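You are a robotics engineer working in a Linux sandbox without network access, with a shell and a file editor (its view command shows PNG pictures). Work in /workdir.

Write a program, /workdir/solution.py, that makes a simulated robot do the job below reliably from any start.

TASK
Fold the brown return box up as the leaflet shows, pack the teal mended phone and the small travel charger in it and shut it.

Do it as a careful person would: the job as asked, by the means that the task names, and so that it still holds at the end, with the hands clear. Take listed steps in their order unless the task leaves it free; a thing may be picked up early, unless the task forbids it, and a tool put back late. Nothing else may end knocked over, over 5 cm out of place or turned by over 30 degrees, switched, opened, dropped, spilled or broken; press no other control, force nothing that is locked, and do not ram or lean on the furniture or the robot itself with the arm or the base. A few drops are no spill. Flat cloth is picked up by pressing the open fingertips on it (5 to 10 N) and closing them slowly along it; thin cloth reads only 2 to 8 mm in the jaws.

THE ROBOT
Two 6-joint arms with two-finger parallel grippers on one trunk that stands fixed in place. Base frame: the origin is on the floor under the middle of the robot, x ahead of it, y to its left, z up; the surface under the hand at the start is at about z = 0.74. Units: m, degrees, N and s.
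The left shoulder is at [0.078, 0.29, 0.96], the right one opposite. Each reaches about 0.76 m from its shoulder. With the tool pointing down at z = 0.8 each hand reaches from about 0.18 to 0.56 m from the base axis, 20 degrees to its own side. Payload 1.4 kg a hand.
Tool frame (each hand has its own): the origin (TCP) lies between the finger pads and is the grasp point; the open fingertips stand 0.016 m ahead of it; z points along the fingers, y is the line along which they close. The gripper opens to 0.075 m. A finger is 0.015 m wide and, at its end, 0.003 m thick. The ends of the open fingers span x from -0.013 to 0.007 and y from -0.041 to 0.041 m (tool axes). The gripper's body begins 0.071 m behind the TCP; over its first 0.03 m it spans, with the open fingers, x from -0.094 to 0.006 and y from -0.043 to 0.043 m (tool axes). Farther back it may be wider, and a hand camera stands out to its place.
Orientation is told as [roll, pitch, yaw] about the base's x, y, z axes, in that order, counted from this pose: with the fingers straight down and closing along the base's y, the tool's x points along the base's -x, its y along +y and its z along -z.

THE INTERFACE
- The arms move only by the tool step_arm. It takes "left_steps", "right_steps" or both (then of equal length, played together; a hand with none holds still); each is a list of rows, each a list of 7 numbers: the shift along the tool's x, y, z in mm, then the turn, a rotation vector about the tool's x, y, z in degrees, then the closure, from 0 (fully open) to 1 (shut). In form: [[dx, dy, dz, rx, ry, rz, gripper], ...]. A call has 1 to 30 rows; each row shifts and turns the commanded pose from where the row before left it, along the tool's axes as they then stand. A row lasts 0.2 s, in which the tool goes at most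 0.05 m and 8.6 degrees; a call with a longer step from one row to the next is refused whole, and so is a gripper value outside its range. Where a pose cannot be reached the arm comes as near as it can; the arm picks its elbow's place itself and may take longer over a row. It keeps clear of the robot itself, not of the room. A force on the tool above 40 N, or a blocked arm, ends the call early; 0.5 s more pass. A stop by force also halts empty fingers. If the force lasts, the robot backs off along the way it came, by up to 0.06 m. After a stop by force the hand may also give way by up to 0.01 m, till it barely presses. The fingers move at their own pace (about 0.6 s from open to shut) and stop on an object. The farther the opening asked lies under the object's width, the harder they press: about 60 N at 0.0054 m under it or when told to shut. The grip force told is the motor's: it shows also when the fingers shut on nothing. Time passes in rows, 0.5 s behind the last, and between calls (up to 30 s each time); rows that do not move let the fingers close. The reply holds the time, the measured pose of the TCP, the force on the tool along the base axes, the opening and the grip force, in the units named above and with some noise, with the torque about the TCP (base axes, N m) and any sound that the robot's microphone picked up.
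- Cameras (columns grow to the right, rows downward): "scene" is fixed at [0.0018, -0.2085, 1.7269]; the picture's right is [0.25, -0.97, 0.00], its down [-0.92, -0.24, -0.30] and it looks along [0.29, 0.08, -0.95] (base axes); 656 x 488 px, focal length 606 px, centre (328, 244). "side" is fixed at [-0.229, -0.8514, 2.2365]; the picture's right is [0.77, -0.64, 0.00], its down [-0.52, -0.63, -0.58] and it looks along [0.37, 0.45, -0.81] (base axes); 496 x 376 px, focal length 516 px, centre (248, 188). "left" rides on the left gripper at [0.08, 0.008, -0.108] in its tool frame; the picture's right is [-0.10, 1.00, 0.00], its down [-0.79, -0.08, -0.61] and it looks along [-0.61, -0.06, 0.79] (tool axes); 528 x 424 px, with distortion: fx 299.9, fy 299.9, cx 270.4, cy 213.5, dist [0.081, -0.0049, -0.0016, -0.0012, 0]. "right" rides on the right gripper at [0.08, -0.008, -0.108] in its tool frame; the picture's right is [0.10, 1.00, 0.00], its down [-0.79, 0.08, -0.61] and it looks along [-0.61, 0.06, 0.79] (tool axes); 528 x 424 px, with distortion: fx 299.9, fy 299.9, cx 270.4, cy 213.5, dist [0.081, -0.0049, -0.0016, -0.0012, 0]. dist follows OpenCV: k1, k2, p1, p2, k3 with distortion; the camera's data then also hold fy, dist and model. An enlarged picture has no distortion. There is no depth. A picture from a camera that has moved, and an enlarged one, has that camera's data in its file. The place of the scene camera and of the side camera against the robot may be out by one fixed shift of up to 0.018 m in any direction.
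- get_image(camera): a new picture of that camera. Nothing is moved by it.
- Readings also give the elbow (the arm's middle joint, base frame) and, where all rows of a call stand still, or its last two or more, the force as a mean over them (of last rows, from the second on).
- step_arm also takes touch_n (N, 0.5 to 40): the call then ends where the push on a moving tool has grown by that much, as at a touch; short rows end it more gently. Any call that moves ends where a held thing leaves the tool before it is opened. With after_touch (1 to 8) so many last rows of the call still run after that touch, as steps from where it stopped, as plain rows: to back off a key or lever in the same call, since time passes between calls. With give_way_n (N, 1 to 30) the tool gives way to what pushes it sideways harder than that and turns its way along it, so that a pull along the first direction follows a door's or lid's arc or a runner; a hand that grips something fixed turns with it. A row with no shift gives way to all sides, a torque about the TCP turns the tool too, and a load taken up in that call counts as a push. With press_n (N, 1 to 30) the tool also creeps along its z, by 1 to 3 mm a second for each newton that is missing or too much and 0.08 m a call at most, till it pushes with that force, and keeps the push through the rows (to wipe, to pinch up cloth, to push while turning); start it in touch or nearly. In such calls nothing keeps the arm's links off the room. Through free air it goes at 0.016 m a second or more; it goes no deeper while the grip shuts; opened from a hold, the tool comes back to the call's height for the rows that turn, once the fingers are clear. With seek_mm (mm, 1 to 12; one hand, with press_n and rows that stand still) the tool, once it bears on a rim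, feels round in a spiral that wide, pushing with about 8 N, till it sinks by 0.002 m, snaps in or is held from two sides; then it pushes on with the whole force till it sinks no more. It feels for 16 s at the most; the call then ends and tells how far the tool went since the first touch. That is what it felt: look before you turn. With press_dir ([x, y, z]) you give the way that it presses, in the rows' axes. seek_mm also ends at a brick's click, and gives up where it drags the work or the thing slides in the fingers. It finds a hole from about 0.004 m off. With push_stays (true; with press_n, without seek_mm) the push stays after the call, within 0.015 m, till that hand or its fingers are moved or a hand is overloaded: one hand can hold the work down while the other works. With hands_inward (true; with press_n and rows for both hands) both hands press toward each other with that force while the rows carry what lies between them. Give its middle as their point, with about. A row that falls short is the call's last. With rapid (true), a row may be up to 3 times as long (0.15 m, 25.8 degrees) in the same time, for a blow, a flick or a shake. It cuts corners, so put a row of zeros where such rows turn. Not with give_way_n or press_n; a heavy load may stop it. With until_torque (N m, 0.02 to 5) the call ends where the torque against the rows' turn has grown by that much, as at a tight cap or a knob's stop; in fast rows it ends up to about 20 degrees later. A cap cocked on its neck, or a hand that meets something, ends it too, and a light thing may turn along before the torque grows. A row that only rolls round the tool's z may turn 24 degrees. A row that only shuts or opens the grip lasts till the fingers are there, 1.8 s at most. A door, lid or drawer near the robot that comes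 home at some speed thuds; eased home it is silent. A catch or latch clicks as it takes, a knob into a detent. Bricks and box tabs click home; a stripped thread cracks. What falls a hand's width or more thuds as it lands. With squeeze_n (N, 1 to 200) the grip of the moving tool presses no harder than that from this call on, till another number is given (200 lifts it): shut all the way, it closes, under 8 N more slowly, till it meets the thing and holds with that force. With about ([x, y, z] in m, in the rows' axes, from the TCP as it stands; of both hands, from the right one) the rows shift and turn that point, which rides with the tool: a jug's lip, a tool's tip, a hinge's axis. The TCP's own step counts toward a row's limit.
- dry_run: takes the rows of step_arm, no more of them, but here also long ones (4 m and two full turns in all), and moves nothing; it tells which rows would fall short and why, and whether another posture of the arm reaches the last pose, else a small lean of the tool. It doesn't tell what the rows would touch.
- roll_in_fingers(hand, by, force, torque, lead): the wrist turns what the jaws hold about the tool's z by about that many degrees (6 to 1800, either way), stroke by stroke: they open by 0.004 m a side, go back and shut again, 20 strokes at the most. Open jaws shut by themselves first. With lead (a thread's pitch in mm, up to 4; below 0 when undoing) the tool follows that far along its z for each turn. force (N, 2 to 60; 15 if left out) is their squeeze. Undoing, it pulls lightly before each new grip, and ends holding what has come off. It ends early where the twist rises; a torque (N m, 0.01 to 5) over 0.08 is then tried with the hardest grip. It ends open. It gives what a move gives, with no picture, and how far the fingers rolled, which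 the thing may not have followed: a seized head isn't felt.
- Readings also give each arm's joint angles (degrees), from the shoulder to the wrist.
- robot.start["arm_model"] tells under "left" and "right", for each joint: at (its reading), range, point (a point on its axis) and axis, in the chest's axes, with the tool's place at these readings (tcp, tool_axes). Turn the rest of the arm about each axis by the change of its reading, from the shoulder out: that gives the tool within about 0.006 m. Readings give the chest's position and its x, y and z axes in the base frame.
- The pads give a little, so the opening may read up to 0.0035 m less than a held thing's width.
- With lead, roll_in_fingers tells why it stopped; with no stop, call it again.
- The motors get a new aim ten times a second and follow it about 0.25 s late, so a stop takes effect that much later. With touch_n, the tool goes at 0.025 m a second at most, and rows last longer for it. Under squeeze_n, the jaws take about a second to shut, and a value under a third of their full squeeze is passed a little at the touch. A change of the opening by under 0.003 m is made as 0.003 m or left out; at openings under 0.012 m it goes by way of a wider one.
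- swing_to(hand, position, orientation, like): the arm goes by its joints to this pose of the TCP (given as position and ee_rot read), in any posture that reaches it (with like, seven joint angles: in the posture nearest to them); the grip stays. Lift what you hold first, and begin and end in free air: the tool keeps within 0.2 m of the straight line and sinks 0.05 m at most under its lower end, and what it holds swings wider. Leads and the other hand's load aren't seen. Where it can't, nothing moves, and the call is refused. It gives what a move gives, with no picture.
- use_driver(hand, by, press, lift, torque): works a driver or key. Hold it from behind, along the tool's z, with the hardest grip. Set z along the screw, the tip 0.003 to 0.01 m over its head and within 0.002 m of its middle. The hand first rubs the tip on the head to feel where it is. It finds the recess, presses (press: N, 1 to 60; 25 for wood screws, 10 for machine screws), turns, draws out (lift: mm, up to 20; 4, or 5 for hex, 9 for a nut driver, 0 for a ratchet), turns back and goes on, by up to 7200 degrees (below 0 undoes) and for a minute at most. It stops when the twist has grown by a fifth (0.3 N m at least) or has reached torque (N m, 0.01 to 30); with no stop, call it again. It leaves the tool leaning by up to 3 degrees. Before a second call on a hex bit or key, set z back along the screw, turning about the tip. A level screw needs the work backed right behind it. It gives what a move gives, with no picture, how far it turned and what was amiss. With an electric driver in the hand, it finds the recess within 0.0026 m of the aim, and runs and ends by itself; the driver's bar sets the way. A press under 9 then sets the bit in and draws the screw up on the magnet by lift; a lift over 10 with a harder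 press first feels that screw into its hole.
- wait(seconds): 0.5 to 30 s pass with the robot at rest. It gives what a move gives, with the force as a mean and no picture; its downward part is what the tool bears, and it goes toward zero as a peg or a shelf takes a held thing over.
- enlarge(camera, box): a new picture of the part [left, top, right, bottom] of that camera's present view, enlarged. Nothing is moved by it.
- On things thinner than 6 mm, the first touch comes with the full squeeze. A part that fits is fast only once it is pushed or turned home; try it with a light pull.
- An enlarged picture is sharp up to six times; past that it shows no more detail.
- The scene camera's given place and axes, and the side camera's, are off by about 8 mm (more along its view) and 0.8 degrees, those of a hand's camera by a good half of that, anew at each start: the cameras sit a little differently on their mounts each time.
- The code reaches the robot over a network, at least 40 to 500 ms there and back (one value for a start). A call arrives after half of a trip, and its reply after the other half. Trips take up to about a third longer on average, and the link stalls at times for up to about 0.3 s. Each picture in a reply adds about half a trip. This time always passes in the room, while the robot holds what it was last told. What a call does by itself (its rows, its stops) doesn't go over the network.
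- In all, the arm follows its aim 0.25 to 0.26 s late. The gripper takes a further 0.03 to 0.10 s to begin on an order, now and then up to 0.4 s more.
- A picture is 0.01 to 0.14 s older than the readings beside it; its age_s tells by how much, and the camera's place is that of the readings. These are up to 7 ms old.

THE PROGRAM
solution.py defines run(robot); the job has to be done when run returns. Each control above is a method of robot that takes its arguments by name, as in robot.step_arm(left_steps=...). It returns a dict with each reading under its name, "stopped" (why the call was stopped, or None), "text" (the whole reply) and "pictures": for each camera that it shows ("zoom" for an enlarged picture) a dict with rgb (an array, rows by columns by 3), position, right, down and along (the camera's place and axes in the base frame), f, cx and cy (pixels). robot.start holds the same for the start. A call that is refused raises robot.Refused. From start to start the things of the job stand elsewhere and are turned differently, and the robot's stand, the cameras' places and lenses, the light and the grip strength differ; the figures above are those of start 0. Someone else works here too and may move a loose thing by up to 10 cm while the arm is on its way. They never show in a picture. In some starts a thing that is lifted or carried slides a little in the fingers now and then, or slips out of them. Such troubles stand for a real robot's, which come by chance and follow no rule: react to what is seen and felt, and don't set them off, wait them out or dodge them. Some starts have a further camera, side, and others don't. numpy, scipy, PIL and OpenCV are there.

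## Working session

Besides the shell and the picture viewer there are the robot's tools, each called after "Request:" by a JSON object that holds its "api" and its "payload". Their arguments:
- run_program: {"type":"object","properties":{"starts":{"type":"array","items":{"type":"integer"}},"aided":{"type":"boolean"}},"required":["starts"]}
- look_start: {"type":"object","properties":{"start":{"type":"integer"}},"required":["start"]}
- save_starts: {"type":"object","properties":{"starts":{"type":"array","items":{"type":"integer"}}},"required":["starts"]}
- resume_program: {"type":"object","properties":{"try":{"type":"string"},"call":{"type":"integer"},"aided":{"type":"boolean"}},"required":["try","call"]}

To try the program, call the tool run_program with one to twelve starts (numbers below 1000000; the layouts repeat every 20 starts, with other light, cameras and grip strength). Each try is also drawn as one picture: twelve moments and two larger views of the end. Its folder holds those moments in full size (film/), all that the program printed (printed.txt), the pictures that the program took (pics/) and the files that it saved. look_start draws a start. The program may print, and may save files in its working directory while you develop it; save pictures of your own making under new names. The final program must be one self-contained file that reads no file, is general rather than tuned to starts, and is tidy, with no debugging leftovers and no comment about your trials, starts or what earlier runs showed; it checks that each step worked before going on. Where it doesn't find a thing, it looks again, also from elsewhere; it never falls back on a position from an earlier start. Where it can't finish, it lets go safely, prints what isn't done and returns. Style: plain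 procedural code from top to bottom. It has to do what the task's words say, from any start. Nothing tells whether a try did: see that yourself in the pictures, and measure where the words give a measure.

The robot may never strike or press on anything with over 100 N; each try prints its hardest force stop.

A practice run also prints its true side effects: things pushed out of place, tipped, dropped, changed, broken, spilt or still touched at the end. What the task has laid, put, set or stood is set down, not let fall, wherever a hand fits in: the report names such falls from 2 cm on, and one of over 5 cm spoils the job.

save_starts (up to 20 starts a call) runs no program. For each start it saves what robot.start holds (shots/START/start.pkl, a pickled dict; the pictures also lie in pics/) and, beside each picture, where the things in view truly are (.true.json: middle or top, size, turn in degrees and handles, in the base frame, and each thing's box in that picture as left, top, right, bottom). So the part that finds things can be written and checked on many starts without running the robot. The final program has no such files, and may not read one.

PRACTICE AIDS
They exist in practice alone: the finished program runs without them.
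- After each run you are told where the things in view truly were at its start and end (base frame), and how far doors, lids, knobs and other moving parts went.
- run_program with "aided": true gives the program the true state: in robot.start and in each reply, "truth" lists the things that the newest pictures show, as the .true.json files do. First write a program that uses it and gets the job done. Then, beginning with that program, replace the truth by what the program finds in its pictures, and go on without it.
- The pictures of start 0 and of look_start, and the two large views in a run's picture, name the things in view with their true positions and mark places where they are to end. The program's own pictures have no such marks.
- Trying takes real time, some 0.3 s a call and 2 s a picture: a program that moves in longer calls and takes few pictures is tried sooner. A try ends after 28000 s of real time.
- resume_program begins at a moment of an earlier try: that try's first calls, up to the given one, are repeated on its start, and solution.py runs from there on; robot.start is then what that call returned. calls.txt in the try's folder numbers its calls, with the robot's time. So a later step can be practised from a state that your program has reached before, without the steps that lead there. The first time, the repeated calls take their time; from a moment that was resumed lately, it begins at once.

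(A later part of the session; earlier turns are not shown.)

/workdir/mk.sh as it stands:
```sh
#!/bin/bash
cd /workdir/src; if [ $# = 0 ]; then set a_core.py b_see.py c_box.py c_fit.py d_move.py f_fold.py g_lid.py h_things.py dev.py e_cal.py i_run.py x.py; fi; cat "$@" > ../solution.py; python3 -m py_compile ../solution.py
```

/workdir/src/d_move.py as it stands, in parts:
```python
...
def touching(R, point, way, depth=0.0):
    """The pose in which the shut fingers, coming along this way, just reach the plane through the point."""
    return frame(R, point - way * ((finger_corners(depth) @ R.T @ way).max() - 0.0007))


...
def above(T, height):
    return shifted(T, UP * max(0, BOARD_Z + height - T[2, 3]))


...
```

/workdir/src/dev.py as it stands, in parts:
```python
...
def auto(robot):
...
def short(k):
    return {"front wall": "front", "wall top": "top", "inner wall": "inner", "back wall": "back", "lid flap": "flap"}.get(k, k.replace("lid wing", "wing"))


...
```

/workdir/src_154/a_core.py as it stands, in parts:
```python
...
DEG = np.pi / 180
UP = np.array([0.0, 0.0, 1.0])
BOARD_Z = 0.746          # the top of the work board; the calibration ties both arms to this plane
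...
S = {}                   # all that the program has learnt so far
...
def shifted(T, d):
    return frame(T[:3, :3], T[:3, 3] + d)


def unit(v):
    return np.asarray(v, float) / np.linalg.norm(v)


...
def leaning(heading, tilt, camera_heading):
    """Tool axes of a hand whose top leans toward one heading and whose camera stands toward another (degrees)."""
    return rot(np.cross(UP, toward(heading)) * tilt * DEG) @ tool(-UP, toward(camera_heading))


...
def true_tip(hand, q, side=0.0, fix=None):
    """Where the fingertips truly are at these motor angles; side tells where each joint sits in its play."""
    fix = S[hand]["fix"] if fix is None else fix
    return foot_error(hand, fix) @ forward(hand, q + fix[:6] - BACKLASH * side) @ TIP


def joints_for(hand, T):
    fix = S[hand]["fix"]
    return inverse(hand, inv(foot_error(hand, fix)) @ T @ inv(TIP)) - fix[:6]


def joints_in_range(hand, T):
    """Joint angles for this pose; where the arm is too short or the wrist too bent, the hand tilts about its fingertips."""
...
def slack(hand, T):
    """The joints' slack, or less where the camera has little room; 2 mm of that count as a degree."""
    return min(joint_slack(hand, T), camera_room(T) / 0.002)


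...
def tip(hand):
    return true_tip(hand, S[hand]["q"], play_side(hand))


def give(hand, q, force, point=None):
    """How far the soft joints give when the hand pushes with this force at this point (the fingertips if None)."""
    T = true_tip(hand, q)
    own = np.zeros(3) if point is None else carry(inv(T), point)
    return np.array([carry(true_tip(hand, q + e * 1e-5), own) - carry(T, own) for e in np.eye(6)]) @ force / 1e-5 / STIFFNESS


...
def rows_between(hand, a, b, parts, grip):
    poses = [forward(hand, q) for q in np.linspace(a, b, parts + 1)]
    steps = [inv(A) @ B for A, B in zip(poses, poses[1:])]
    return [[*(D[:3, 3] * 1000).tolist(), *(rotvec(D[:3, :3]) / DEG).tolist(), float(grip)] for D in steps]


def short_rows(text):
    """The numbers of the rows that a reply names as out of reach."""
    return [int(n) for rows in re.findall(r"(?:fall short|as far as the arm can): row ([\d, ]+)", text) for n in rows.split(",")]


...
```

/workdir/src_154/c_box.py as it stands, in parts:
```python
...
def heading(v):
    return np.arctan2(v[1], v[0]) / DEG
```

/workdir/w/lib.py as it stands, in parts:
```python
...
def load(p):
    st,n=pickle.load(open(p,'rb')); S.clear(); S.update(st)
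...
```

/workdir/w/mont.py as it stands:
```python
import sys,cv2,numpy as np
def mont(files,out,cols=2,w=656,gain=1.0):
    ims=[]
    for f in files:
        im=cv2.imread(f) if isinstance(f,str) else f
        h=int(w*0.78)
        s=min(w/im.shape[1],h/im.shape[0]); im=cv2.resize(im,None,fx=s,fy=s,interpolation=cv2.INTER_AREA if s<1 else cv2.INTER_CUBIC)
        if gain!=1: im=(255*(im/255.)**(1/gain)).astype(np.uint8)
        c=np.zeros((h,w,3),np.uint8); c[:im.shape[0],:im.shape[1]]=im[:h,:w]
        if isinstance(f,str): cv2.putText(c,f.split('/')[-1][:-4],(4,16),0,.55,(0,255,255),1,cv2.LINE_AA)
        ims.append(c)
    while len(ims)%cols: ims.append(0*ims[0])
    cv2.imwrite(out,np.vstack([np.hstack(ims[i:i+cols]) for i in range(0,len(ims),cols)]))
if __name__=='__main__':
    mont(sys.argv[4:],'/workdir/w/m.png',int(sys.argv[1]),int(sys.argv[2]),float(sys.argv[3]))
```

```bash
cd /workdir; for s in 22 23 28; do echo "== $s"; grep -E " w[0-9]+ \[|let go" runs/158_start$s/trace.txt | head -19 | sed -e 's/LbackE[^,]*,//; s/Lback ear [0-9]*, //; s/Rback ear [0-9]*, //; s/lid wing/w/g; s/  */ /g' | cut -c1-200; done
```

```text
== 22
918 w50 [ 5.7 150.2 112.1] [-4.3 -2.3 2.1] F [0.7 1.9 0.6] box+0+0-0t1 flap 68, Rwing 94, Lwing 96, Lback ear 93
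920 w50 [ 10. 130. 129.4] [ 0. 0.4 -1.7] F [ 1.7 2.2 -0.6] box+0+0-0t1 flap 68, lid 3, Rwing 94, Lwing 96, Lback ear 93
922 w47 [ 11.5 102.4 146.7] [ 1.5 -0.5 0.5] F [ 1.8 1.7 -1.2] box+0+0-0t1 flap 68, lid 5, Rwing 94, Lwing 96, Lback ear 93
924 w44 [ 10.3 73.8 154.1] [ 0.3 -1.6 1. ] F [0.9 1.6 0. ] box+0-1-0t1 flap 68, lid 7, Rwing 94, Lwing 96, back 76
926 w41 [ 7.3 51.2 149.8] [-2.7 0.1 -1.9] F [2.1 2. 0.1] box+0-1-0t1 flap 68, lid 8, Rwing 94, Lwing 96, back 84
928 w38 [ 9.5 34.6 144.1] [-0.5 0.5 -1.4] F [1.2 0.7 1. ] box+1-2-0t1 flap 68, lid 9, Rwing 94, Lwing 96, back 91
930 w36 [ 10.4 26.1 139.2] [ 0.4 0.5 -0.8] F [1.7 0.6 0.6] box+1-2-0t1 flap 74, lid 14, Rwing 94, Lwing 96, back 91
937 w36 [ 6.2 8.2 130.4] [-3.8 -3.2 -2.2] F [-0.9 0.7 0.1] box+1-2-0t0 flap 80, lid 22, Rwing 94, Lwing 96, back 91, Lback ear 93
939 w36 [ 6.7 -3.9 123.4] [-3.3 -2.7 0.2] F [-2.7 0.6 1.6] box+1-2-0t0 flap 84, lid 30, Rwing 94, Lwing 96, back 91, Lback ear 93
941 w36 [ 8.1 -17.5 111.1] [-1.9 -5.5 -0.8] F [-1.8 0.7 0.5] box+1-2-0t0 flap 87, lid 39, Rwing 94, Lwing 96, back 91
943 w29 [ 10.6 -22.6 100.2] [ 0.6 -3.3 0.4] F [-2.7 0.4 1.7] box+1-2-0t0 flap 97, lid 48, Rwing 94, Lwing 96, back 90
945 w21 [ 10.6 -29.4 87.2] [ 0.6 -4.7 -0.1] F [-2.6 0.2 1.3] box+1-2-1t0 flap 111, lid 62, Rwing 94, Lwing 96, back 86
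947 w20 [ 10.5 -33. 73. ] [ 0.5 -1.2 2.2] F [-1.2 -0.4 1.8] box+1-1-0t0 flap 109, lid 74, Rwing 93, Lwing 96, back 84
949 w20 [ 15.2 -34.8 48.9] [ 5.2 1. -4.3] F [-1. 0.4 1.3] box+5+6+2t0 flap 99, lid 85, Rwing 93, Lwing 95, back 86
951 w32 [ 11.7 -27.4 52.3] [ 1.7 15.4 5.4] F [ 1.6 -1.5 1.3] box+3+10+1t0 flap 90, lid 83, Rwing 93, Lwing 95, back 85
953 w32 [ 7.5 -31.7 43.3] [-2.5 13.3 -4.2] F [0.5 0.1 2.5] box+3+10+1t0 flap 88, lid 90, Lwing 95, Rwing 93, back 87
955 w32 [ 3.5 -40. 37. ] [-6.5 6.6 -6.6] F [2.5 0.3 3.6] box+3+10+1t0 flap 86, lid 94, Lwing 95, Rwing 93, back 90
957 w32 [ 3.7 -40.1 37.2] [-6.3 6.5 -6.4] F [2.1 0.2 7. ] box+3+10+1t0 flap 86, lid 94, Lwing 95, Rwing 93, back 90
let go l[ 4 -40 65] w32 F[ 0 0 -2] box+3+10+1t0 | bk 87, fr 89, LfrE 90, Lwing 95, Lside 92, lid 94, flap 85, RfrE 90, Rwing 93, Rside 90, top 83 
== 23
872 w50 [ 5.6 148.5 116.2] [-4.4 -3.9 6.3] F [2. 4. 1.6] box+1+1+0t0 flap 86, lid 12, Rwing 96, Lwing 98, Lback ear 93
874 w50 [ 10.9 128.3 130.1] [ 0.9 -1.2 -1.1] F [0.6 2.2 0.9] box+1+1+0t0 flap 73, lid 12, Rwing 96, Lwing 98, Lback ear 93
876 w48 [ 10.3 103.6 144.2] [ 0.3 0.7 -1.9] F [2.1 2. 0.6] box+1+1+0t0 flap 70, lid 12, Rwing 96, Lwing 98, Lback ear 93
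878 w45 [ 10.6 74.1 152.7] [ 0.6 -1.3 -0.5] F [1.3 1.9 0. ] box+1+0+0t0 flap 64, lid 11, Rwing 96, Lwing 98, back 72
880 w41 [ 10. 50.9 150. ] [-0. -0.3 -1.8] F [ 1.8 0.9 -0.4] box+1+0+0t0 flap 64, lid 12, Rwing 96, Lwing 98, back 81
882 w38 [ 8.6 35.3 143.3] [-1.4 1.2 -2.2] F [2.2 1.6 1. ] box+1+0+0t0 flap 64, lid 14, Rwing 96, Lwing 98, back 87
884 w36 [ 9.1 25.3 138.9] [-0.9 -0.3 -1.2] F [1.7 1.5 1.3] box+1+0-1t0 flap 70, lid 16, Rwing 96, Lwing 98, back 91
891 w36 [ 5.6 7.5 129.7] [-4.4 -3.9 -2.9] F [0.1 0.4 0.9] box+1+0-1t0 flap 76, lid 25, Rwing 96, Lwing 98, back 91, Lback ear 93
893 w36 [ 6. -3.5 122.7] [-4. -2.3 -0.4] F [-2.1 1.1 0.5] box+1+0-1t0 flap 78, lid 32, Rwing 96, Lwing 98, back 91, Rback ear 92
895 w36 [ 7.8 -17.6 110.7] [-2.2 -5.6 -1.3] F [-3.1 1.2 0.8] box+1+0-1t0 flap 81, lid 41, Rwing 96, Lwing 98, back 91
897 w26 [ 9.3 -25.4 99.7] [-0.7 -6.2 -0.1] F [-2.2 0.4 1.9] box+2+1-1t0 flap 88, lid 50, Rwing 96, Lwing 98, back 91
899 w22 [ 11.3 -29.3 87.1] [ 1.3 -4.6 -0.1] F [-2.8 -0.1 1.2] box+2+1-1t0 flap 92, lid 68, Rwing 96, Lwing 98, back 82
901 w22 [ 11.9 -31.2 79.8] [1.9 0.6 9. ] F [-3.6 -0.6 4.2] box+2+5+0t0 flap 92, lid 74, Rwing 96, Lwing 97, back 84
903 w22 [ 16. -35.7 61. ] [6. 0.1 7.8] F [-2.9 -1. 6.6] box+2+7+0t0 flap 87, lid 80, Rwing 95, Lwing 97, back 85
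905 w32 [ 15.3 -30.4 57.2] [ 5.3 12.4 10.4] F [ 0.6 -2.4 7.7] box+2+10+0t0 flap 86, lid 80, Rwing 95, Lwing 97, back 85
907 w32 [ 15. -32.5 61.4] [ 5. 12.4 14. ] F [-0.1 -0.1 16.4] box+2+10+0t0 flap 86, lid 80, Rwing 95, Lwing 97, back 85
909 w32 [ 15.3 -32.9 64.2] [ 5.3 13.8 20.7] F [-3.2 5.7 26.2] box+2+10+0t0 flap 86, lid 80, Rwing 95, Lwing 97, back 85
911 w32 [ 12.9 -32.4 59.8] [ 2.9 14.2 16.2] F [-3.7 8. 31.5] box+2+9+0t0 flap 86, lid 80, Rwing 95, Lwing 97, back 85
let go l[ 14 -34 88] w32 F[ 0 0 -1] box+2+9+0t0 | bk 85, fr 89, LfrE 90, Lwing 97, Lside 91, lid 80, flap 86, RfrE 90, Rwing 95, Rside 90, top 94 
== 28
910 w50 [ 8.8 153.8 107.6] [-1.2 1.3 -2.3] F [ 2.4 2.3 -0.6] box+1+4-1t1 flap 61, lid 6, Rwing 96, Lwing 94, Lback ear 92
912 w50 [ 9.8 129.1 130.3] [-0.2 -0.5 -0.9] F [ 1.9 1.6 -0.8] box+1+4-1t1 flap 61, lid 7, Rwing 96, Lwing 94, Lback ear 92
914 w47 [ 8.6 100.4 148.6] [-1.4 -2.5 2.4] F [ 1.7 1.3 -0.2] box+1+4-1t1 flap 61, lid 9, Rwing 96, Lwing 94, Lback ear 92
916 w44 [ 10.2 73.2 155.1] [ 0.2 -2.2 2. ] F [ 2.4 2.2 -0.4] box+1+4-1t1 flap 61, lid 11, Rwing 96, Lwing 94, back 74
918 w41 [ 8. 50. 150.1] [-2. -1.2 -1.6] F [ 1.9 1.7 -0.8] box+1+4-1t1 flap 61, lid 12, Rwing 96, Lwing 94, back 83
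920 w38 [ 8.5 34.2 142. ] [-1.5 0.1 -3.4] F [ 1.8 -0.2 0.1] box+1+3-1t1 flap 61, lid 14, Rwing 96, Lwing 94, back 89
922 w35 [ 9.2 26.1 138.8] [-0.8 0.5 -1.2] F [1.4 0.7 1.1] box+1+3-1t1 flap 64, lid 17, Rwing 96, Lwing 94, back 91
929 w35 [ 7.3 7.4 128.4] [-2.7 -4. -4.2] F [-0.4 0.3 -0.3] box+1+3-1t0 flap 70, lid 26, Rwing 96, Lwing 94, back 91, Lback ear 92
931 w35 [ 7.3 -3.9 122.5] [-2.7 -2.7 -0.6] F [-2.3 0.5 1.2] box+1+3-1t0 flap 73, lid 32, Rwing 96, Lwing 94, back 91, Rback ear 91
933 w35 [ 7.9 -15.8 111.9] [-2.1 -3.8 -0.1] F [-2.4 1.7 1.2] box+1+3-1t0 flap 76, lid 40, Rwing 96, Lwing 94, back 91
935 w28 [ 8.4 -23.2 101.7] [-1.6 -3.9 1.8] F [-2.3 1.4 1.1] box+1+3-1t0 flap 80, lid 49, Rwing 96, Lwing 94, back 90
937 w22 [ 9.1 -29.8 86.5] [-0.9 -5.1 -0.8] F [-3.2 0.2 1. ] box+1+3-1t0 flap 86, lid 65, Rwing 96, Lwing 94, back 85
939 w22 [ 10.2 -33.5 70.8] [ 0.2 -1.7 0.1] F [-2.8 -0.9 1.6] box+3+5-1t0 flap 82, lid 75, Rwing 96, Lwing 94, back 84
941 w22 [ 14.1 -34.9 61.5] [4.1 0.9 8.3] F [-3.1 -0.5 4.6] box+4+8+0t0 flap 78, lid 80, Rwing 96, Lwing 94, back 85
943 w32 [ 15.4 -33.6 57.5] [ 5.4 9.3 10.7] F [ 0.6 -2. 5.4] box+4+9+0t0 flap 73, lid 80, Rwing 96, Lwing 94, back 85
945 w32 [ 14.2 -38.5 45.6] [ 4.2 6.5 -1.8] F [ 2. -1.4 5.2] box+4+9+0t0 flap 27, lid 89, Rwing 96, Lwing 94, back 86
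947 w32 [ 13.3 -39.2 45. ] [3.3 7.5 1.4] F [2. 0.8 9.1] box+3+10+0t0 flap 6, lid 91, Rwing 96, Lwing 94, back 87
949 w32 [ 12.5 -38.4 43.2] [ 2.5 8.3 -0.4] F [ 1. 2.2 11.5] box+3+10+0t0 flap -14, lid 92, Rwing 96, Lwing 94, back 87
let go l[ 13 -37 71] w32 F[ 1 0 -2] box+3+10+0t0 | bk 85, fr 89, LfrE 90, Lwing 94, Lside 89, lid 79, flap 12, RfrE 90, Rwing 96, Rside 89, top 87 
```

```bash
cd /workdir; tail -n 14 runs/158_start25/printed.txt | cut -c1-250; echo; grep -vE " w[0-9]+ \[|let go|snag" runs/158_start25/trace.txt | cut -c1-150 | sed -n 1,62p | awk '{print}' | sed -e 's/  */ /g'
```

```text
428 ears 387,171,3 LfrE 82(84) LbkE 92(92) RfrE 80 RbkE 91(92)
aside 15 f 3.2 f 3.2 >> 508 click, click 525 front 378,184,3
lag 3 543 move t 353,140,3
587 back 354,135,3 bk 42(42)
blocked r[ -3 113  71] w0 F[2 3 0] box+1-1+1t0 | bk 42, fr 89, Lside 89, Rside 88, top 79 
off crease_fl:1727/flap [ -3.2  -3.2 -15.6] [56.  56.8 62.8 26.8 -4.8 83.3] [-0.5 -2.3  1.9 -1.6  0.1  0.2] [ 0.1 -1.2 -0.4  0.1  0.  -0.3] 0.016
Could not flap this time: something is in the way of the right hand
618 flap 354,135,3
f 4.2 r 58 f 0.0 c 1 685 flap 353,138,2 flap 57(63)
lag 7 707 move t 484,182,90
f 6.3 r 50 f 2.8 c -2 809 left w 488,189,92 Lwing 76(76)
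r 50 f 0.0 c 0 855 left w 488,189,93
r 50 f 0.0 c 0 902 left w 488,189,93
NOT DONE: could not left wing

rocked l[ 0 229 -6] w0 F[ 0 0 -1] r[ -2 163 -4] w0 F[-1 -6 16] box+0+15-0t39 | bk 38, fr 89, Lside 89, flap 33, Rside 88, top 79 
rocked r[-88 165 -2] w0 F[-1 -4 2] l[ 1 178 -3] w0 F[ 0 4 24] box+3+11+3t39 | bk 39, LfrE 90, Lwing 44, Lside 89, flap 63, Rside 88, top 79 
722 1 0.0 [-1 1 1][0 0] true 44 r7 n-8 root 2,2
724 2 0.0 [-1 3 1][0 0] true 42 r9 n-8 root 2,2
726 3 0.0 [ 0 4 -1][0 0] true 41 r10 n-9 root 1,2
728 3 0.0 [-1 2 1][0 0] true 42 r11 n-7 root 2,2
730 4 0.7 [-1 3 0][0 0] true 43 r11 n-7 root 2,2
732 5 0.7 [-1 2 0][0 0] true 45 r12 n-6 root 2,1
734 5 0.7 [-1 2 0][0 0] true 45 r12 n-6 root 2,1
736 6 1.4 [-1 1 0][0 0] true 47 r13 n-5 root 3,2
738 6 1.4 [-1 2 0][0 0] true 47 r13 n-5 root 3,2
740 7 2.1 [-1 2 -1][0 0] true 49 r14 n-5 root 2,2
742 7 2.1 [-1 2 0][0 0] true 50 r15 n-4 root 2,1
744 7 2.8 [-1 2 1][0 0] true 50 r15 n-4 root 2,1
746 8 3.5 [-1 2 -1][0 0] true 50 r15 n-4 root 2,1
748 8 3.5 [-1 2 -1][0 0] true 51 r15 n-3 root 2,1
750 8 4.2 [-1 2 0][0 0] true 51 r15 n-3 root 2,1
752 8 4.9 [-2 2 0][0 0] true 52 r15 n-4 root 2,2
754 9 5.6 [-2 2 -1][0 0] true 57 r16 n-3 root 2,1
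756 10 5.6 [-2 2 -1][0 0] true 62 r15 n-3 root 2,2
758 10 5.6 [-2 2 -1][0 0] true 63 r15 n-3 root 2,1
760 11 6.3 [-2 2 0][0 0] true 78 r16 n-4 root 2,1
768 1 0.0 [-2 2 0][0 0] true 43 r10 n-10 root 2,2
770 7 0.0 [-4 1 -3][0 0] true 60 r8 n-4 root 2,2
772 12 0.0 [ 0 2 -4][0 0] true 90 r10 n-3 root 3,2
774 13 0.0 [ 0 2 -4][0 0] true 100 r11 n-2 root 3,1
776 13 0.0 [ 0 2 -4][-1 0] true 101 r12 n-1 root 3,1
778 13 0.7 [-1 2 -3][-1 0] true 101 r12 n-2 root 2,1
780 13 1.4 [-1 2 -3][-1 0] true 101 r12 n-1 root 2,1
782 13 2.1 [-1 2 -3][-1 0] true 102 r13 n-1 root 2,1
784 14 2.8 [ 1 2 -3][-1 0] true 106 r13 n-1 root 2,1
786 17 2.8 [ 0 2 -5][-2 0] true 130 r14 n-0 root 3,2
788 27 2.8 [-26 0 -1][-2 0] true 77 r-8 n46 root 1,1
rocked r[-89 166 0] w0 F[1 1 0] l[ 2 183 -3] w0 F[-2 2 22] box+0+15+1t39 | bk 39, LfrE 90, Lwing 76, Lside 89, flap 63, Rside 88, top 79 
828 1 0.0 [2 0 0][0 0] true 76 r4 n-17 root 3,1
830 12 0.0 [-1 2 -1][0 0] true 80 r14 n-0 root 3,1
832 25 0.0 [-20 5 11][0 0] true 76 r9 n43 root 3,1
834 27 0.0 [-11 6 -3][0 0] true 76 r-7 n31 root 3,1
rocked r[-87 167 -1] w0 F[ 1 1 -1] l[ 2 180 -3] w0 F[ 0 4 22] box+0+15+0t39 | bk 39, LfrE 90, Lwing 76, Lside 89, flap 63, Rside 88, top 79 
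875 1 0.0 [-1 -2 0][0 0] true 76 r4 n-15 root 2,1
877 12 0.0 [-1 3 -2][0 0] true 80 r13 n-0 root 3,1
879 25 0.0 [-18 6 10][0 0] true 76 r8 n41 root 3,1
881 27 0.0 [-7 4 -4][0 0] true 76 r-6 n27 root 3,1
```

```bash
cd /workdir; for s in 22 23 28 34; do echo == $s; grep -vE " w[0-9]+ \[|let go|snag" runs/158_start$s/trace.txt | sed -e 's/  */ /g' | awk '/rocked/{print substr($0,1,75); next} {split($0,a,"true "); split(a[2],b," "); if (b[1]>=84 || $2>=12) print}' | cut -c1-110; done
```

```text
== 22
rocked l[ 4 229 -6] w0 F[-1 0 0] r[ -2 161 -5] w0 F[-1 -5 18] box-0+17-1t40
rocked r[-87 166 -1] w0 F[-1 -4 4] l[ 1 178 -2] w0 F[-1 4 25] box+4+13+2t39
654 13 0.0 [ 0 3 -5][0 0] true 98 r11 n-5 root 0,1
656 13 0.0 [-1 2 -4][0 0] true 101 r11 n-4 root 0,1
658 13 0.7 [-1 2 -4][0 0] true 101 r11 n-3 root 0,1
660 13 1.4 [-2 3 -3][-1 0] true 101 r12 n-3 root 0,1
662 14 2.1 [ 1 2 -3][-1 0] true 102 r13 n-4 root -1,1
664 15 2.1 [-1 2 -4][-1 0] true 113 r13 n-3 root -1,1
666 19 2.1 [ 2 2 -6][-1 0] true 137 r12 n-1 root -0,2
668 25 2.1 [ 8 2 -3][-1 0] true 160 r12 n1 root 0,2
670 27 2.1 [ 9 1 -3][-1 0] true 172 r12 n2 root 1,2
rocked l[ 92 164 0] w0 F[1 0 0] r[ -3 178 -5] w0 F[ 0 -4 23] box-2+14-2t40 
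754 11 0.0 [-1 3 -2][1 0] true 84 r12 n-6 root 3,1
756 14 0.0 [ 0 2 -3][1 0] true 104 r12 n-3 root 4,1
758 14 0.0 [-1 2 -3][1 0] true 109 r13 n-2 root 4,2
760 15 0.7 [ 1 2 -2][1 0] true 109 r13 n-2 root 4,2
762 15 0.7 [ 0 2 -2][1 0] true 114 r14 n-2 root 4,1
764 16 1.4 [-1 2 -2][1 0] true 127 r15 n-2 root 4,2
766 22 1.4 [-1 2 2][0 0] true 146 r24 n-1 root 5,2
768 27 1.4 [-1 2 1][0 0] true 172 r24 n-0 root 5,2
== 23
rocked l[ 3 228 -5] w0 F[ 0 3 -1] r[ 0 160 -3] w0 F[-1 -6 22] box+1+18-0t43
rocked r[-91 166 -3] w0 F[ 1 -1 -3] l[ 1 177 -1] w0 F[ 1 4 25] box+4+15+2t4
623 12 0.0 [ 1 3 -1][0 0] true 83 r14 n-4 root 2,1
625 13 0.0 [-1 3 -1][0 0] true 100 r14 n-3 root 2,1
627 13 0.0 [-1 3 -1][0 0] true 101 r15 n-2 root 3,1
629 14 0.7 [ 1 3 -1][0 0] true 103 r15 n-3 root 2,1
631 15 0.7 [-1 3 -1][0 0] true 114 r15 n-2 root 2,1
633 18 0.7 [ 1 3 -3][0 0] true 130 r16 n-1 root 3,1
635 21 0.7 [ 2 2 -4][0 0] true 145 r16 n-1 root 3,2
637 26 0.7 [ 5 2 -2][0 0] true 168 r17 n1 root 3,2
639 27 0.7 [ 6 2 -2][0 0] true 172 r16 n1 root 3,2
rocked l[ 89 165 0] w0 F[0 2 2] r[ -5 176 -5] w0 F[ 1 -5 24] box-2+16-2t43 
725 13 0.0 [-1 2 -3][1 0] true 104 r11 n-5 root 4,1
727 14 0.0 [ 0 2 -3][1 0] true 109 r11 n-4 root 4,2
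729 14 0.0 [-1 2 -1][1 0] true 109 r14 n-3 root 5,2
731 14 0.7 [-1 2 -1][1 0] true 110 r14 n-3 root 5,2
733 15 1.4 [ 0 2 -1][1 0] true 115 r15 n-4 root 4,1
735 17 1.4 [ 0 1 -1][1 0] true 136 r16 n-5 root 5,2
737 24 1.4 [-3 -1 2][1 0] true 158 r25 n-1 root 5,3
739 27 1.4 [-2 -1 1][1 0] true 172 r24 n-1 root 5,2
== 28
rocked l[ 4 231 -5] w0 F[ 0 1 -3] r[ -2 161 -5] w0 F[ 0 -3 21] box-0+18-1t4
rocked r[-87 164 0] w0 F[-3 -3 2] l[ 2 176 -3] w0 F[ 1 4 24] box+5+14+2t43 
631 12 0.0 [-1 3 -4][1 0] true 98 r11 n-5 root 2,1
633 13 0.0 [ 1 3 -4][1 0] true 100 r11 n-4 root 3,1
635 13 0.0 [ 0 2 -2][1 0] true 101 r13 n-4 root 3,1
637 13 0.7 [-1 2 -1][1 0] true 101 r14 n-4 root 2,1
639 14 1.4 [ 1 3 -1][1 0] true 105 r14 n-3 root 2,1
641 16 1.4 [-1 2 -3][1 0] true 124 r14 n-2 root 3,1
643 19 1.4 [ 2 2 -4][1 0] true 138 r14 n-2 root 3,2
645 23 1.4 [ 5 2 -4][1 0] true 157 r14 n-0 root 3,2
647 27 1.4 [ 8 2 -2][1 0] true 172 r14 n1 root 3,2
rocked l[ 91 162 -2] w0 F[0 0 0] r[ -3 177 -4] w0 F[ 0 -5 25] box-4+15-2t43
735 12 0.0 [-2 2 -3][1 0] true 101 r10 n-6 root 4,1
737 13 0.0 [-2 2 -4][1 0] true 107 r10 n-4 root 4,2
739 14 0.0 [ 0 2 -4][1 0] true 108 r11 n-4 root 4,2
741 14 0.0 [-1 2 -1][1 0] true 109 r14 n-3 root 4,2
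743 15 0.7 [ 1 2 -1][1 0] true 112 r14 n-3 root 4,2
745 16 0.7 [ 0 2 -1][1 0] true 124 r15 n-3 root 4,1
747 21 0.7 [-2 -1 1][1 0] true 144 r21 n-2 root 4,2
749 26 0.7 [-2 -1 0][1 0] true 167 r23 n1 root 4,3
751 27 0.7 [-1 -2 -1][1 0] true 172 r24 n1 root 5,2
== 34
rocked l[ 3 231 -7] w0 F[-1 2 -2] r[ -1 160 -5] w0 F[-1 -6 24] box+1+17-0t4
rocked r[-88 165 -2] w0 F[-2 -3 5] l[ 2 176 -4] w0 F[ 0 4 23] box+4+14+2t39
655 13 0.0 [ 1 1 -3][0 0] true 99 r12 n-4 root 1,1
657 13 0.0 [ 0 2 -2][0 0] true 101 r13 n-4 root 1,1
659 13 0.7 [-1 1 -2][0 0] true 101 r13 n-4 root 1,1
661 14 1.4 [ 1 1 -2][-1 0] true 106 r13 n-4 root 0,1
663 14 1.4 [-1 1 -2][-1 0] true 112 r13 n-3 root 1,2
665 16 2.1 [ 0 1 -2][-1 0] true 133 r13 n-5 root 1,2
667 24 2.1 [-6 1 2][-1 0] true 158 r27 n-0 root 2,3
669 27 2.1 [-10 1 0][-1 0] true 172 r31 n2 root 2,2
rocked l[ 89 165 -1] w0 F[-2 2 2] r[ -3 176 -4] w0 F[ 0 -4 24] box-3+13-2t4
759 10 0.0 [-3 1 -3][1 0] true 85 r9 n-5 root 4,2
761 13 0.0 [ 0 1 -2][1 0] true 104 r12 n-3 root 5,1
763 14 0.0 [ 1 1 -2][1 0] true 108 r12 n-4 root 5,2
765 14 0.0 [ 0 1 -1][1 0] true 109 r14 n-3 root 5,2
767 14 0.7 [-1 1 -1][1 0] true 111 r14 n-2 root 5,2
769 15 1.4 [ 1 1 -1][0 0] true 115 r15 n-3 root 4,1
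771 17 1.4 [ 0 1 -2][0 0] true 132 r16 n-2 root 5,2
773 21 1.4 [ 2 1 -3][0 0] true 147 r17 n-1 root 5,2
775 24 1.4 [ 4 1 -3][0 0] true 160 r18 n0 root 6,2
777 26 1.4 [ 5 1 -1][0 0] true 166 r19 n1 root 6,3
779 26 1.4 [ 5 0 -2][0 0] true 167 r18 n1 root 5,2
781 25 2.1 [ 4 0 -3][0 0] true 168 r18 n-0 root 5,2
783 26 2.8 [ 4 -1 -2][0 0] true 169 r19 n0 root 5,3
785 26 3.5 [ 4 -1 -2][0 0] true 169 r19 n0 root 5,3
787 26 4.2 [ 4 -2 -2][0 0] true 170 r19 n1 root 5,3
789 27 4.9 [ 4 -3 -1][0 0] true 172 r20 n0 root 5,2
```

```bash
cd /workdir; d=runs/158_start25; python3 w/mont.py 4 460 0.7 $d/p_770_tr.png $d/p_782_tr.png $d/p_786_tr.png $d/p_788_tr.png $d/p_828_tr.png $d/p_830_tr.png $d/p_832_tr.png $d/p_834_tr.png
```

```text
(no output)
```

View /workdir/w/m.png

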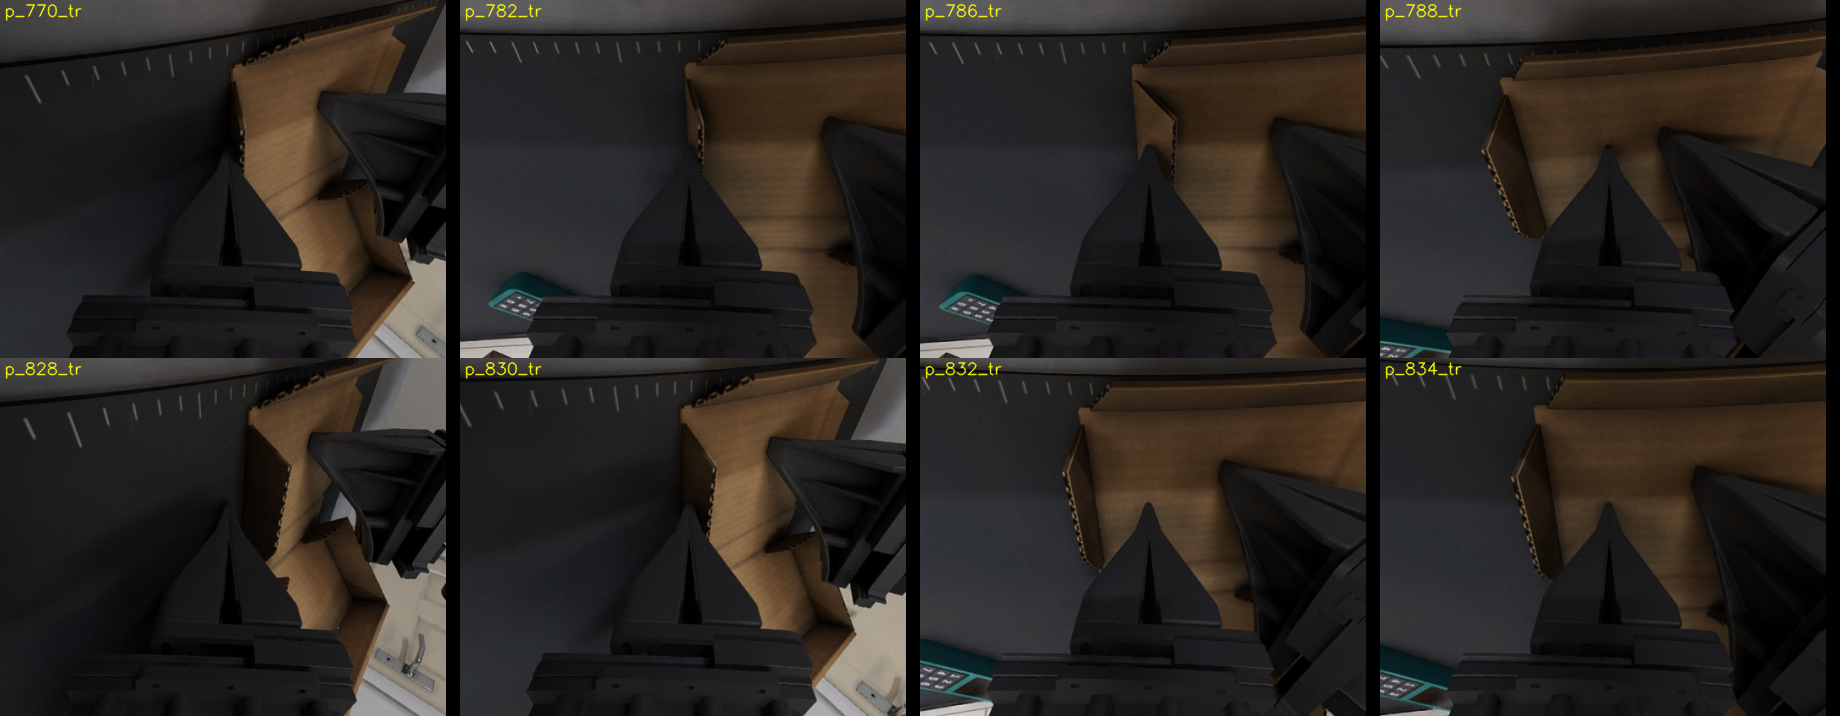

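```bash
cd /workdir; ls runs/158_start30 | grep -E "png" | tr '\n' ' '; cat w/t63.py | head -40; cat src/h_things.py
```

```text
film.png p_0097_0_first.png p_0153_0_second.png p_0176_0_move_the_box.png p_0285_0_ears.png p_0324_0_front.png p_307_blocked.png import sys; sys.path.insert(0, "/workdir")
from solution import *
EDGE=[184,246,325,244,229,356,217,300,211,211,352,306,345,177,186,167,155,234,165,323]
NEAR=[206,288,297,190,234,256,216,374,328,251,203,340,249,170,270,180,235,322,244,348]
YAW=[41,-55,135,-36,90,134,-92,7,144,-123,-90,-93,-73,119,113,-93,-48,-169,-26,-20]
def setup(i):
    for h in HANDS: S[h]=dict(fix=FIX_GUESS.copy())
    S["edge"]=frame(p=(0.4,EDGE[i]/1000,BOARD_Z)); S["near"]=NEAR[i]/1000; S["angles"]=dict.fromkeys(CREASES,0.0)
if __name__=="__main__":
  for i in range(20):
    setup(i)
    side="right" if YAW[i]<0 else "left"
    S["box"]=side_station(side)
    H=crease(other(side)+" side"); out=heading(H[:3,0])
    s=f"{i:2d} {np.int32(S['box'][:2,3]*1000)} "
    for off,cam in ((0,90),(0,70),(15,90),(15,70),(25,90),(-12,90)):
        R=leaning(out+off,52,out+off+cam)
        under=touching(R,carry(H,(0.033,0,-0.0074)),-UP)
        s+=f"| {slack('left',under):3.0f}"+"".join(f"{least_slack('left',panel_way(H,R,0.0395,143,r)[0]):4.0f}" for r in (58,28))
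    near=-np.sign(S["box"][0,1])
    P=carry(H,(-0.085,0,0))+S["box"][:3,1]*near*0.04
    s+=" pin "+"".join(f"{slack('right',touching(R,P,-UP)):4.0f}" for R in leans_of("right",out+180,(42,)))
    print(s)


# ---------------------------------------------------------------- the phone and the charger

SIZES = {"phone": np.array([0.112, 0.046, 0.017]), "charger": np.array([0.045, 0.032, 0.023])}     # the charger without its prongs
BERTHS = {"phone": 0.0225, "charger": -0.024}       # where each lies in the box, toward the lid from its middle
BITES = {"phone": 0.004, "charger": 0.012}           # how high above their undersides the fingertips take them


def blobs(name, picture):
    """Patches on the table that look like the thing, as (misfit, pose on the board)."""
    rgb = np.log(cv2.GaussianBlur(picture["rgb"].astype(np.float32), (0, 0), 0.7) + 6)
    image = rgb[..., 1] - rgb[..., 0] if name == "phone" else rgb.min(2)
    image[picture["hidden"]] = np.nan
    size = SIZES[name]
    xs, ys = np.arange(0.1, 0.8, 0.001), np.arange(-0.55, 0.5, 0.001)
    view = np.min([from_above(picture, image, xs, ys, BOARD_Z + share * size[2]) for share in ((0.3, 0.9) if name == "phone" else (0.8,))], 0)
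    if not np.isfinite(view).any():
        return
    if name == "phone":
        levels, tidying = np.nanpercentile(view, 80) + np.array([0.035, 0.06, 0.1, 0.17, 0.3]), cv2.MORPH_CLOSE
    else:
        levels, tidying = np.arange(3.9, 5.5, 0.12), cv2.MORPH_OPEN
    for level in levels:
        mask = cv2.morphologyEx(np.uint8(view > level), tidying, np.ones((9, 9), np.uint8))
        for contour in cv2.findContours(mask, cv2.RETR_LIST, cv2.CHAIN_APPROX_SIMPLE)[0]:
            (column, row), sides, angle = cv2.minAreaRect(contour)
            off = np.abs(np.sort(sides)[::-1] - size[:2] * 1000 - 2)
            filled = cv2.contourArea(cv2.convexHull(contour) if name == "phone" else contour) / (sides[0] * sides[1] + 1)
            if off.max() < 16 and filled > 0.75 and cv2.contourArea(contour, True) < 0:
                yaw = (90 - angle if sides[0] > sides[1] else -angle) * DEG
                pose = frame(rz(yaw), (xs[0] + row / 1000, ys[0] + column / 1000, BOARD_Z))
                ring = sample(view, cv2.boxPoints(((column, row), (sides[0] + 18, sides[1] + 18), angle))[None])
                core = sample(view, cv2.boxPoints(((column, row), (sides[0] - 14, sides[1] - 14), angle))[None])
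                contrast = np.nanmin(core) - np.nanmax(ring) if name == "charger" and np.isfinite(ring).any() else 1
                yield off.sum() / 20 + 3 * (1 - filled) - min(contrast, 1), pose


def find_thing(name, picture):
    found = sorted(blobs(name, picture), key=lambda pair: pair[0])
    if name == "charger" and "phone" in S:
        found = [pair for pair in found if (np.abs(inv(S["phone"]) @ pair[1])[:2, 3] > SIZES["phone"][:2] / 2).any()]
    S["dbg"] = found
    if found and found[0][0] < 0.45:
        pose = found[0][1]
        return shifted(pose, UP * CARD * (np.abs(inv(S["box"]) @ pose)[:2, 3] < (0.08, 0.06)).all())


def locate(name):
    """Look for a thing with the scene camera, and from above with the right hand where that fails."""
    for x, y in ((0.42, -0.17), (0.38, 0.1)):
        pose = find_thing(name, look_closely(corners((-260, 260), (-240, 240), (0,)) + (x, y, BOARD_Z)))
        if pose is not None:
            return pose
    for x, y in ((0.32, -0.25), (0.48, -0.25), (0.46, -0.05), (0.32, 0.0)):
        travel("right", viewpoint("right", np.array([x, y, BOARD_Z]), leaning(180, 10, 180), 0.34), grip=0.0)
        pose = find_thing(name, look("right"))
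        if pose is not None:
            return pose
    raise GiveUp(f"the {name} is not to be seen")


def berth(name):
    return S["box"] @ frame(p=(0, BERTHS[name], CARD / 2))


def is_packed(name):
    """Whether the thing lies in the box, clear of where the lid's wings and flap come down."""
    if name not in S:
        return False
    u, v, _ = carry(inv(S["box"]) @ S[name], corners((-500, 500), (-500, 500), (0,)) * SIZES[name]).T
    return np.abs(u).max() < 0.072 and v.min() > -0.053 and v.max() < 0.06


def carrying_plans(name):
    """Ways to take a thing across its width and set it in its berth: over it, on it, before the box, over the berth, in it."""
    for tilt in (0, 12, -10, 24, 33):
        for ends in ((0, 0), (180, 0), (0, 180), (180, 180)):
            hold = frame(leaning(0, tilt, 0), (0, 0, BITES[name] + 0.005 * abs(np.sin(tilt * DEG))))
            take, put = (T @ frame(rz(end * DEG)) @ hold for T, end in zip((S[name], berth(name)), ends))
            before = shifted(put, S["box"][:3, 1] * (-0.075 - SIZES[name][1] / 2 - BERTHS[name]))
            yield [shifted(take, UP * 0.075), take, shifted(before, UP * 0.028), shifted(put, UP * 0.047), put]


def fetching_plans(name):
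    """Askew holds on a thing that lies too near or too far: over it, on it, and drawn toward the middle of the arm's reach."""
    pull = unit(np.r_[(0.41, -0.2) - S[name][:2, 3], 0]) * 0.06
    for twist, roll, tilt, end in itertools.product((0, 18, -18), (0, 11, -11), (0, 15, -12, 30, -22, 42), (0, 180)):
        height = max(BITES[name], 0.002 + 0.033 * abs(np.sin(roll * DEG))) + 0.005 * abs(np.sin(tilt * DEG))
        hold = S[name] @ frame(rz((end + twist) * DEG) @ rx(roll * DEG) @ leaning(0, tilt, 0), (0, 0, height))
        yield [shifted(hold, UP * 0.06), hold, shifted(hold, pull)]


def take(name, plans):
    """Close in on a thing, watching it through the hand camera, and grip it; returns the rest of the way."""
    width = SIZES[name][1]
    for height in (0.06, 0.03) * 3:
        plan = best_of("right", plans(name), 8)
        over = shifted(plan[1], UP * height)
        if height > 0.05:
            come_to("right", over, 0.0, 0.1, 0.004)
        else:
            travel("right", over)
        last, picture = S[name], look("right")
        keep(f"{S['robot'].n}_{name}", picture)
        seen = find_thing(name, picture)
        if seen is None and height > 0.05:
            raise GiveUp(f"the {name} is gone")
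        S[name] = last if seen is None else seen
        if norm((S[name] - last)[:3, 3]) > 0.006: print(name, height, (S[name] - last)[:3, 3] * 1000, round(S["dbg"][0][0], 2))
        if height < 0.05 and norm((S[name] - last)[:2, 3]) < 0.01:
            break
    plan = best_of("right", plans(name), 8)
    travel("right", shifted(plan[1], UP * 0.025), grip=closure(width + 0.02))
    go("right", plan[1], pace=0.01, within=0.002)
    set_grip("right", 1.0, rows=6, squeeze_n=35)
    if not 0.6 * width < S["right"]["width"] < width + (0.004 if plans is carrying_plans else 0.012):
        set_grip("right", 0.0, squeeze_n=200)
        raise GiveUp(f"the {name} is not in the fingers")
    return plan[2:]


def set_down(T):
    follow("right", [shifted(T, UP * z) for z in (0.003, 0.001, 0, 0)], [[(-UP * f, None)] for f in (0, 1, 2, 2)], rest=2)
    peek("down", "right")
    set_grip("right", closure(S["right"]["width"] + 0.006), squeeze_n=200)
    go("right", drawn_back(tip("right"), 0.05), pace=0.01)
    withdraw("right")


def pack(name):
    S[name] = locate(name)
    for _ in range(3):
        if first_clear("right", carrying_plans(name), 8, 2) is None:
            end, = take(name, fetching_plans)
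            go("right", shifted(tip("right"), UP * 0.005), shifted(end, UP * 0.005), pace=0.012)
            set_down(end)
            S[name] = locate(name)
        else:
            break
    before, over, put = take(name, carrying_plans)
    taken = tip("right")
    try:
        if (np.abs(inv(S["box"]) @ S[name])[:2, 3] > (0.1, 0.08)).any():
            go("right", shifted(taken, UP * 0.03), pace=0.012)
            travel("right", before)
        go("right", above(tip("right"), over[2, 3] - BOARD_Z), pace=0.012, within=0.002)
        peek("held", "right")
        travel("right", over)
        settle("right", within=0.0015)
        go("right", shifted(put, UP * 0.005), pace=0.01, within=0.0015)
    except GiveUp:
        come_to("right", shifted(taken, UP * 0.005), None, 0.07)
        set_down(taken)
        raise
    set_down(put)
```

```bash
cd /workdir; d=runs/158_start30; ls $d/film | head -20 | tr '\n' ' '; python3 w/mont.py 3 600 0.7 $d/p_307_blocked.png $d/p_0324_0_front.png $d/film/$(ls $d/film | tail -1)
```

```text
00_0s.png 01_23s.png 02_51s.png 03_83s.png 04_105s.png 05_131s.png 06_164s.png 07_205s.png 08_262s.png 09_347s.png 10_428s.png 11_503s.png 
```

View /workdir/w/m.png

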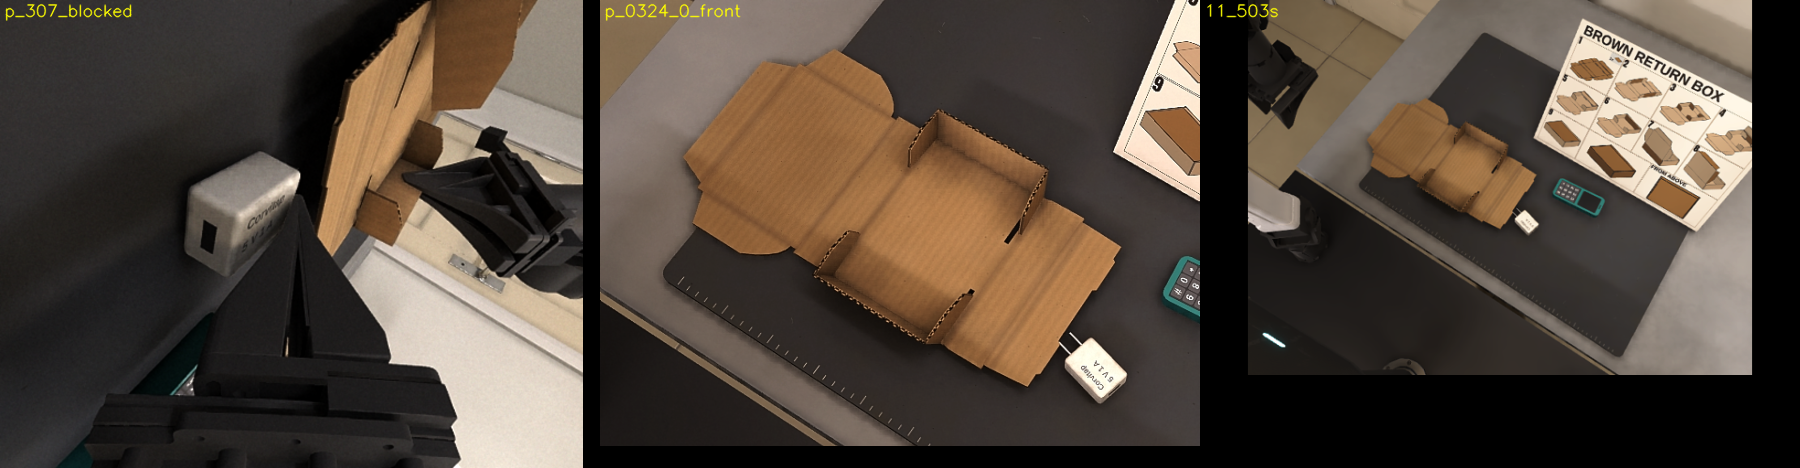

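```bash
cd /workdir; ls shots | tr '\n' ' '; python3 - <<'E'
import json,glob,sys
sys.path.insert(0,'w')
EDGE=[184,246,325,244,229,356,217,300,211,211,352,306,345,177,186,167,155,234,165,323]
NEAR=[206,288,297,190,234,256,216,374,328,251,203,340,249,170,270,180,235,322,244,348]
print()
for i in range(20):
    fs=glob.glob(f'shots/{i}/pics/*scene.true.json')
    t=json.load(open(fs[0]))
    t=t if isinstance(t,list) else t.get('things',t)
    s=f"{i:2d} edge {EDGE[i]} near {NEAR[i]} "
    for v in t:
        n=v['name']
        if 'phone' in n or 'charger' in n or 'leaf' in n:
            c=v.get('centre') or v.get('top')
            s+=f"| {n.split()[-1][:5]} {c[0]*1000:.0f},{c[1]*1000:.0f} ({EDGE[i]-c[1]*1000:.0f}) y{v.get('yaw',0):.0f} "
    print(s)
print([ (v['name'],v.get('size')) for v in t if 'now' not in v])
E
```

```text
0 1 10 11 12 13 14 15 16 17 18 19 2 3 4 5 6 7 8 9 
 0 edge 184 near 206 | phone 468,-189 (373) y89 | charg 251,-179 (363) y-36 
 1 edge 246 near 288 | phone 472,-236 (482) y148 | charg 416,-120 (366) y-45 
 2 edge 325 near 297 | phone 472,-142 (467) y-161 | charg 411,-47 (372) y-152 
 3 edge 244 near 190 | phone 382,-218 (462) y-21 | charg 431,-121 (365) y101 | leafl 618,-245 (489) y-90 
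 4 edge 229 near 234 | phone 490,-159 (388) y-164 | charg 297,-114 (343) y-117 
 5 edge 356 near 256 | phone 525,-35 (391) y40 | charg 305,-94 (450) y-83 
 6 edge 217 near 216 | phone 484,-181 (398) y-107 | charg 290,-237 (454) y96 
 7 edge 300 near 374 | phone 541,-162 (462) y64 | charg 411,-83 (383) y56 
 8 edge 211 near 328 | phone 603,-223 (434) y87 | charg 392,-221 (432) y-114 
 9 edge 211 near 251 | phone 455,-270 (481) y83 | charg 359,-231 (442) y32 
10 edge 352 near 203 | phone 463,-84 (436) y-86 | charg 351,-8 (360) y76 
11 edge 306 near 340 | phone 510,-158 (464) y116 | charg 405,-106 (412) y83 
12 edge 345 near 249 | phone 450,-63 (408) y-55 | charg 311,-119 (464) y-175 
13 edge 177 near 170 | phone 235,-242 (419) y-90 | charg 317,-254 (431) y-95 | leafl 619,-296 (473) y-89 
14 edge 186 near 270 | phone 485,-292 (478) y-117 | charg 330,-169 (355) y27 
15 edge 167 near 180 | phone 437,-170 (337) y100 | charg 356,-198 (365) y-155 | leafl 612,-294 (461) y-90 
16 edge 155 near 235 | phone 303,-234 (389) y26 | charg 311,-324 (479) y176 | leafl 634,-353 (508) y-91 
17 edge 234 near 322 | phone 519,-172 (406) y147 | charg 391,-178 (412) y164 
18 edge 165 near 244 | phone 462,-308 (473) y-12 | charg 440,-213 (378) y-26 
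19 edge 323 near 348 | phone 529,-157 (480) y62 | charg 493,-52 (375) y148 
[('brown return box', [0.163, 0.123, 0.003]), ('teal mended phone', [0.112, 0.046, 0.017]), ('brown return box inside', [0.136, 0.086]), ('small travel charger', [0.062, 0.032, 0.023])]
```

```bash
cd /workdir; grep -E "squeezed|capped" runs/158_start27/ck.txt runs/158_start31/ck.txt runs/158_start23/ck.txt; grep -E "charger|right_wing|^back|^flap" runs/158_start{23,28,25,34,22}/ck.txt; cat > src/x.py <<'E'


def run(robot):
    print(auto(robot))
    S["quiet"] = True
    held = tip("right")
    along = unit(np.cross(held[:3, 1], UP))
    along *= np.sign(along @ S["box"][:3, 0])
    middle = held[:3, 3] + along * ((S["box"][:3, 3] - held[:3, 3]) @ along)
    inward = np.cross(UP, along)
    print(S["right"]["q"] / DEG, (S["right"]["aim"] - S["right"]["q"]) / DEG)
    for way, tilt, cam in [(w, t, c) for w in (60, 75, 90, 105) for t in (42, 48, 55) for c in (90, 105, 75)]:
        ridge = np.r_[(middle + along * 0.056)[:2], BOARD_Z + 0.0415]
        T = touching(leaning(heading(along) + way, tilt, heading(along) + way + cam), ridge, -UP)
        q = joints_for("left", T)
        s = f"{way} {tilt} {cam} sl {slack('left', T):.0f}"
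        for force in (0, 33):
            P = true_tip("left", q + give("left", q, -UP * force))
            poses = [shifted(P, inward * 0.07), shifted(P, inward * 0.07)] + [shifted(P, -along * d) for d in np.arange(-0.03, 0.05, 0.005)]
            way_ = list(np.linspace(S["left"]["aim"], joints_in_range("left", above(poses[0], 0.16)), 7)) + [joints_for("left", P) for P in poses]
            rows = [rows_between("left", a, b, 1, 1.0)[0] for a, b in zip(way_, way_[1:])]
            text = S["robot"].dry_run(left_steps=rows)["text"]
            bad = [r for r in short_rows(text) if r > 8]
            s += f" | {(min(bad) - 9) * 5 - 30 if bad else 99} " + ("arm" if "other arm" in text else "")
        print(s)
E
./mk.sh
```

```text
runs/158_start27/ck.txt:capped 429
runs/158_start27/ck.txt:squeezed 436
runs/158_start31/ck.txt:capped 370
runs/158_start31/ck.txt:squeezed 377
runs/158_start23/ck.txt:capped 374
runs/158_start23/ck.txt:squeezed 381
runs/158_start23/ck.txt:back 474
runs/158_start23/ck.txt:flap 539
runs/158_start23/ck.txt:right_wing 762
runs/158_start23/ck.txt:charger 858
runs/158_start28/ck.txt:back 468
runs/158_start28/ck.txt:flap 535
runs/158_start28/ck.txt:right_wing 774
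runs/158_start28/ck.txt:charger 895
runs/158_start25/ck.txt:back 587
runs/158_start25/ck.txt:flap 685
runs/158_start34/ck.txt:back 495
runs/158_start34/ck.txt:flap 569
runs/158_start34/ck.txt:right_wing 810
runs/158_start34/ck.txt:charger 897
runs/158_start22/ck.txt:back 480
runs/158_start22/ck.txt:flap 576
runs/158_start22/ck.txt:right_wing 789
runs/158_start22/ck.txt:charger 904
```

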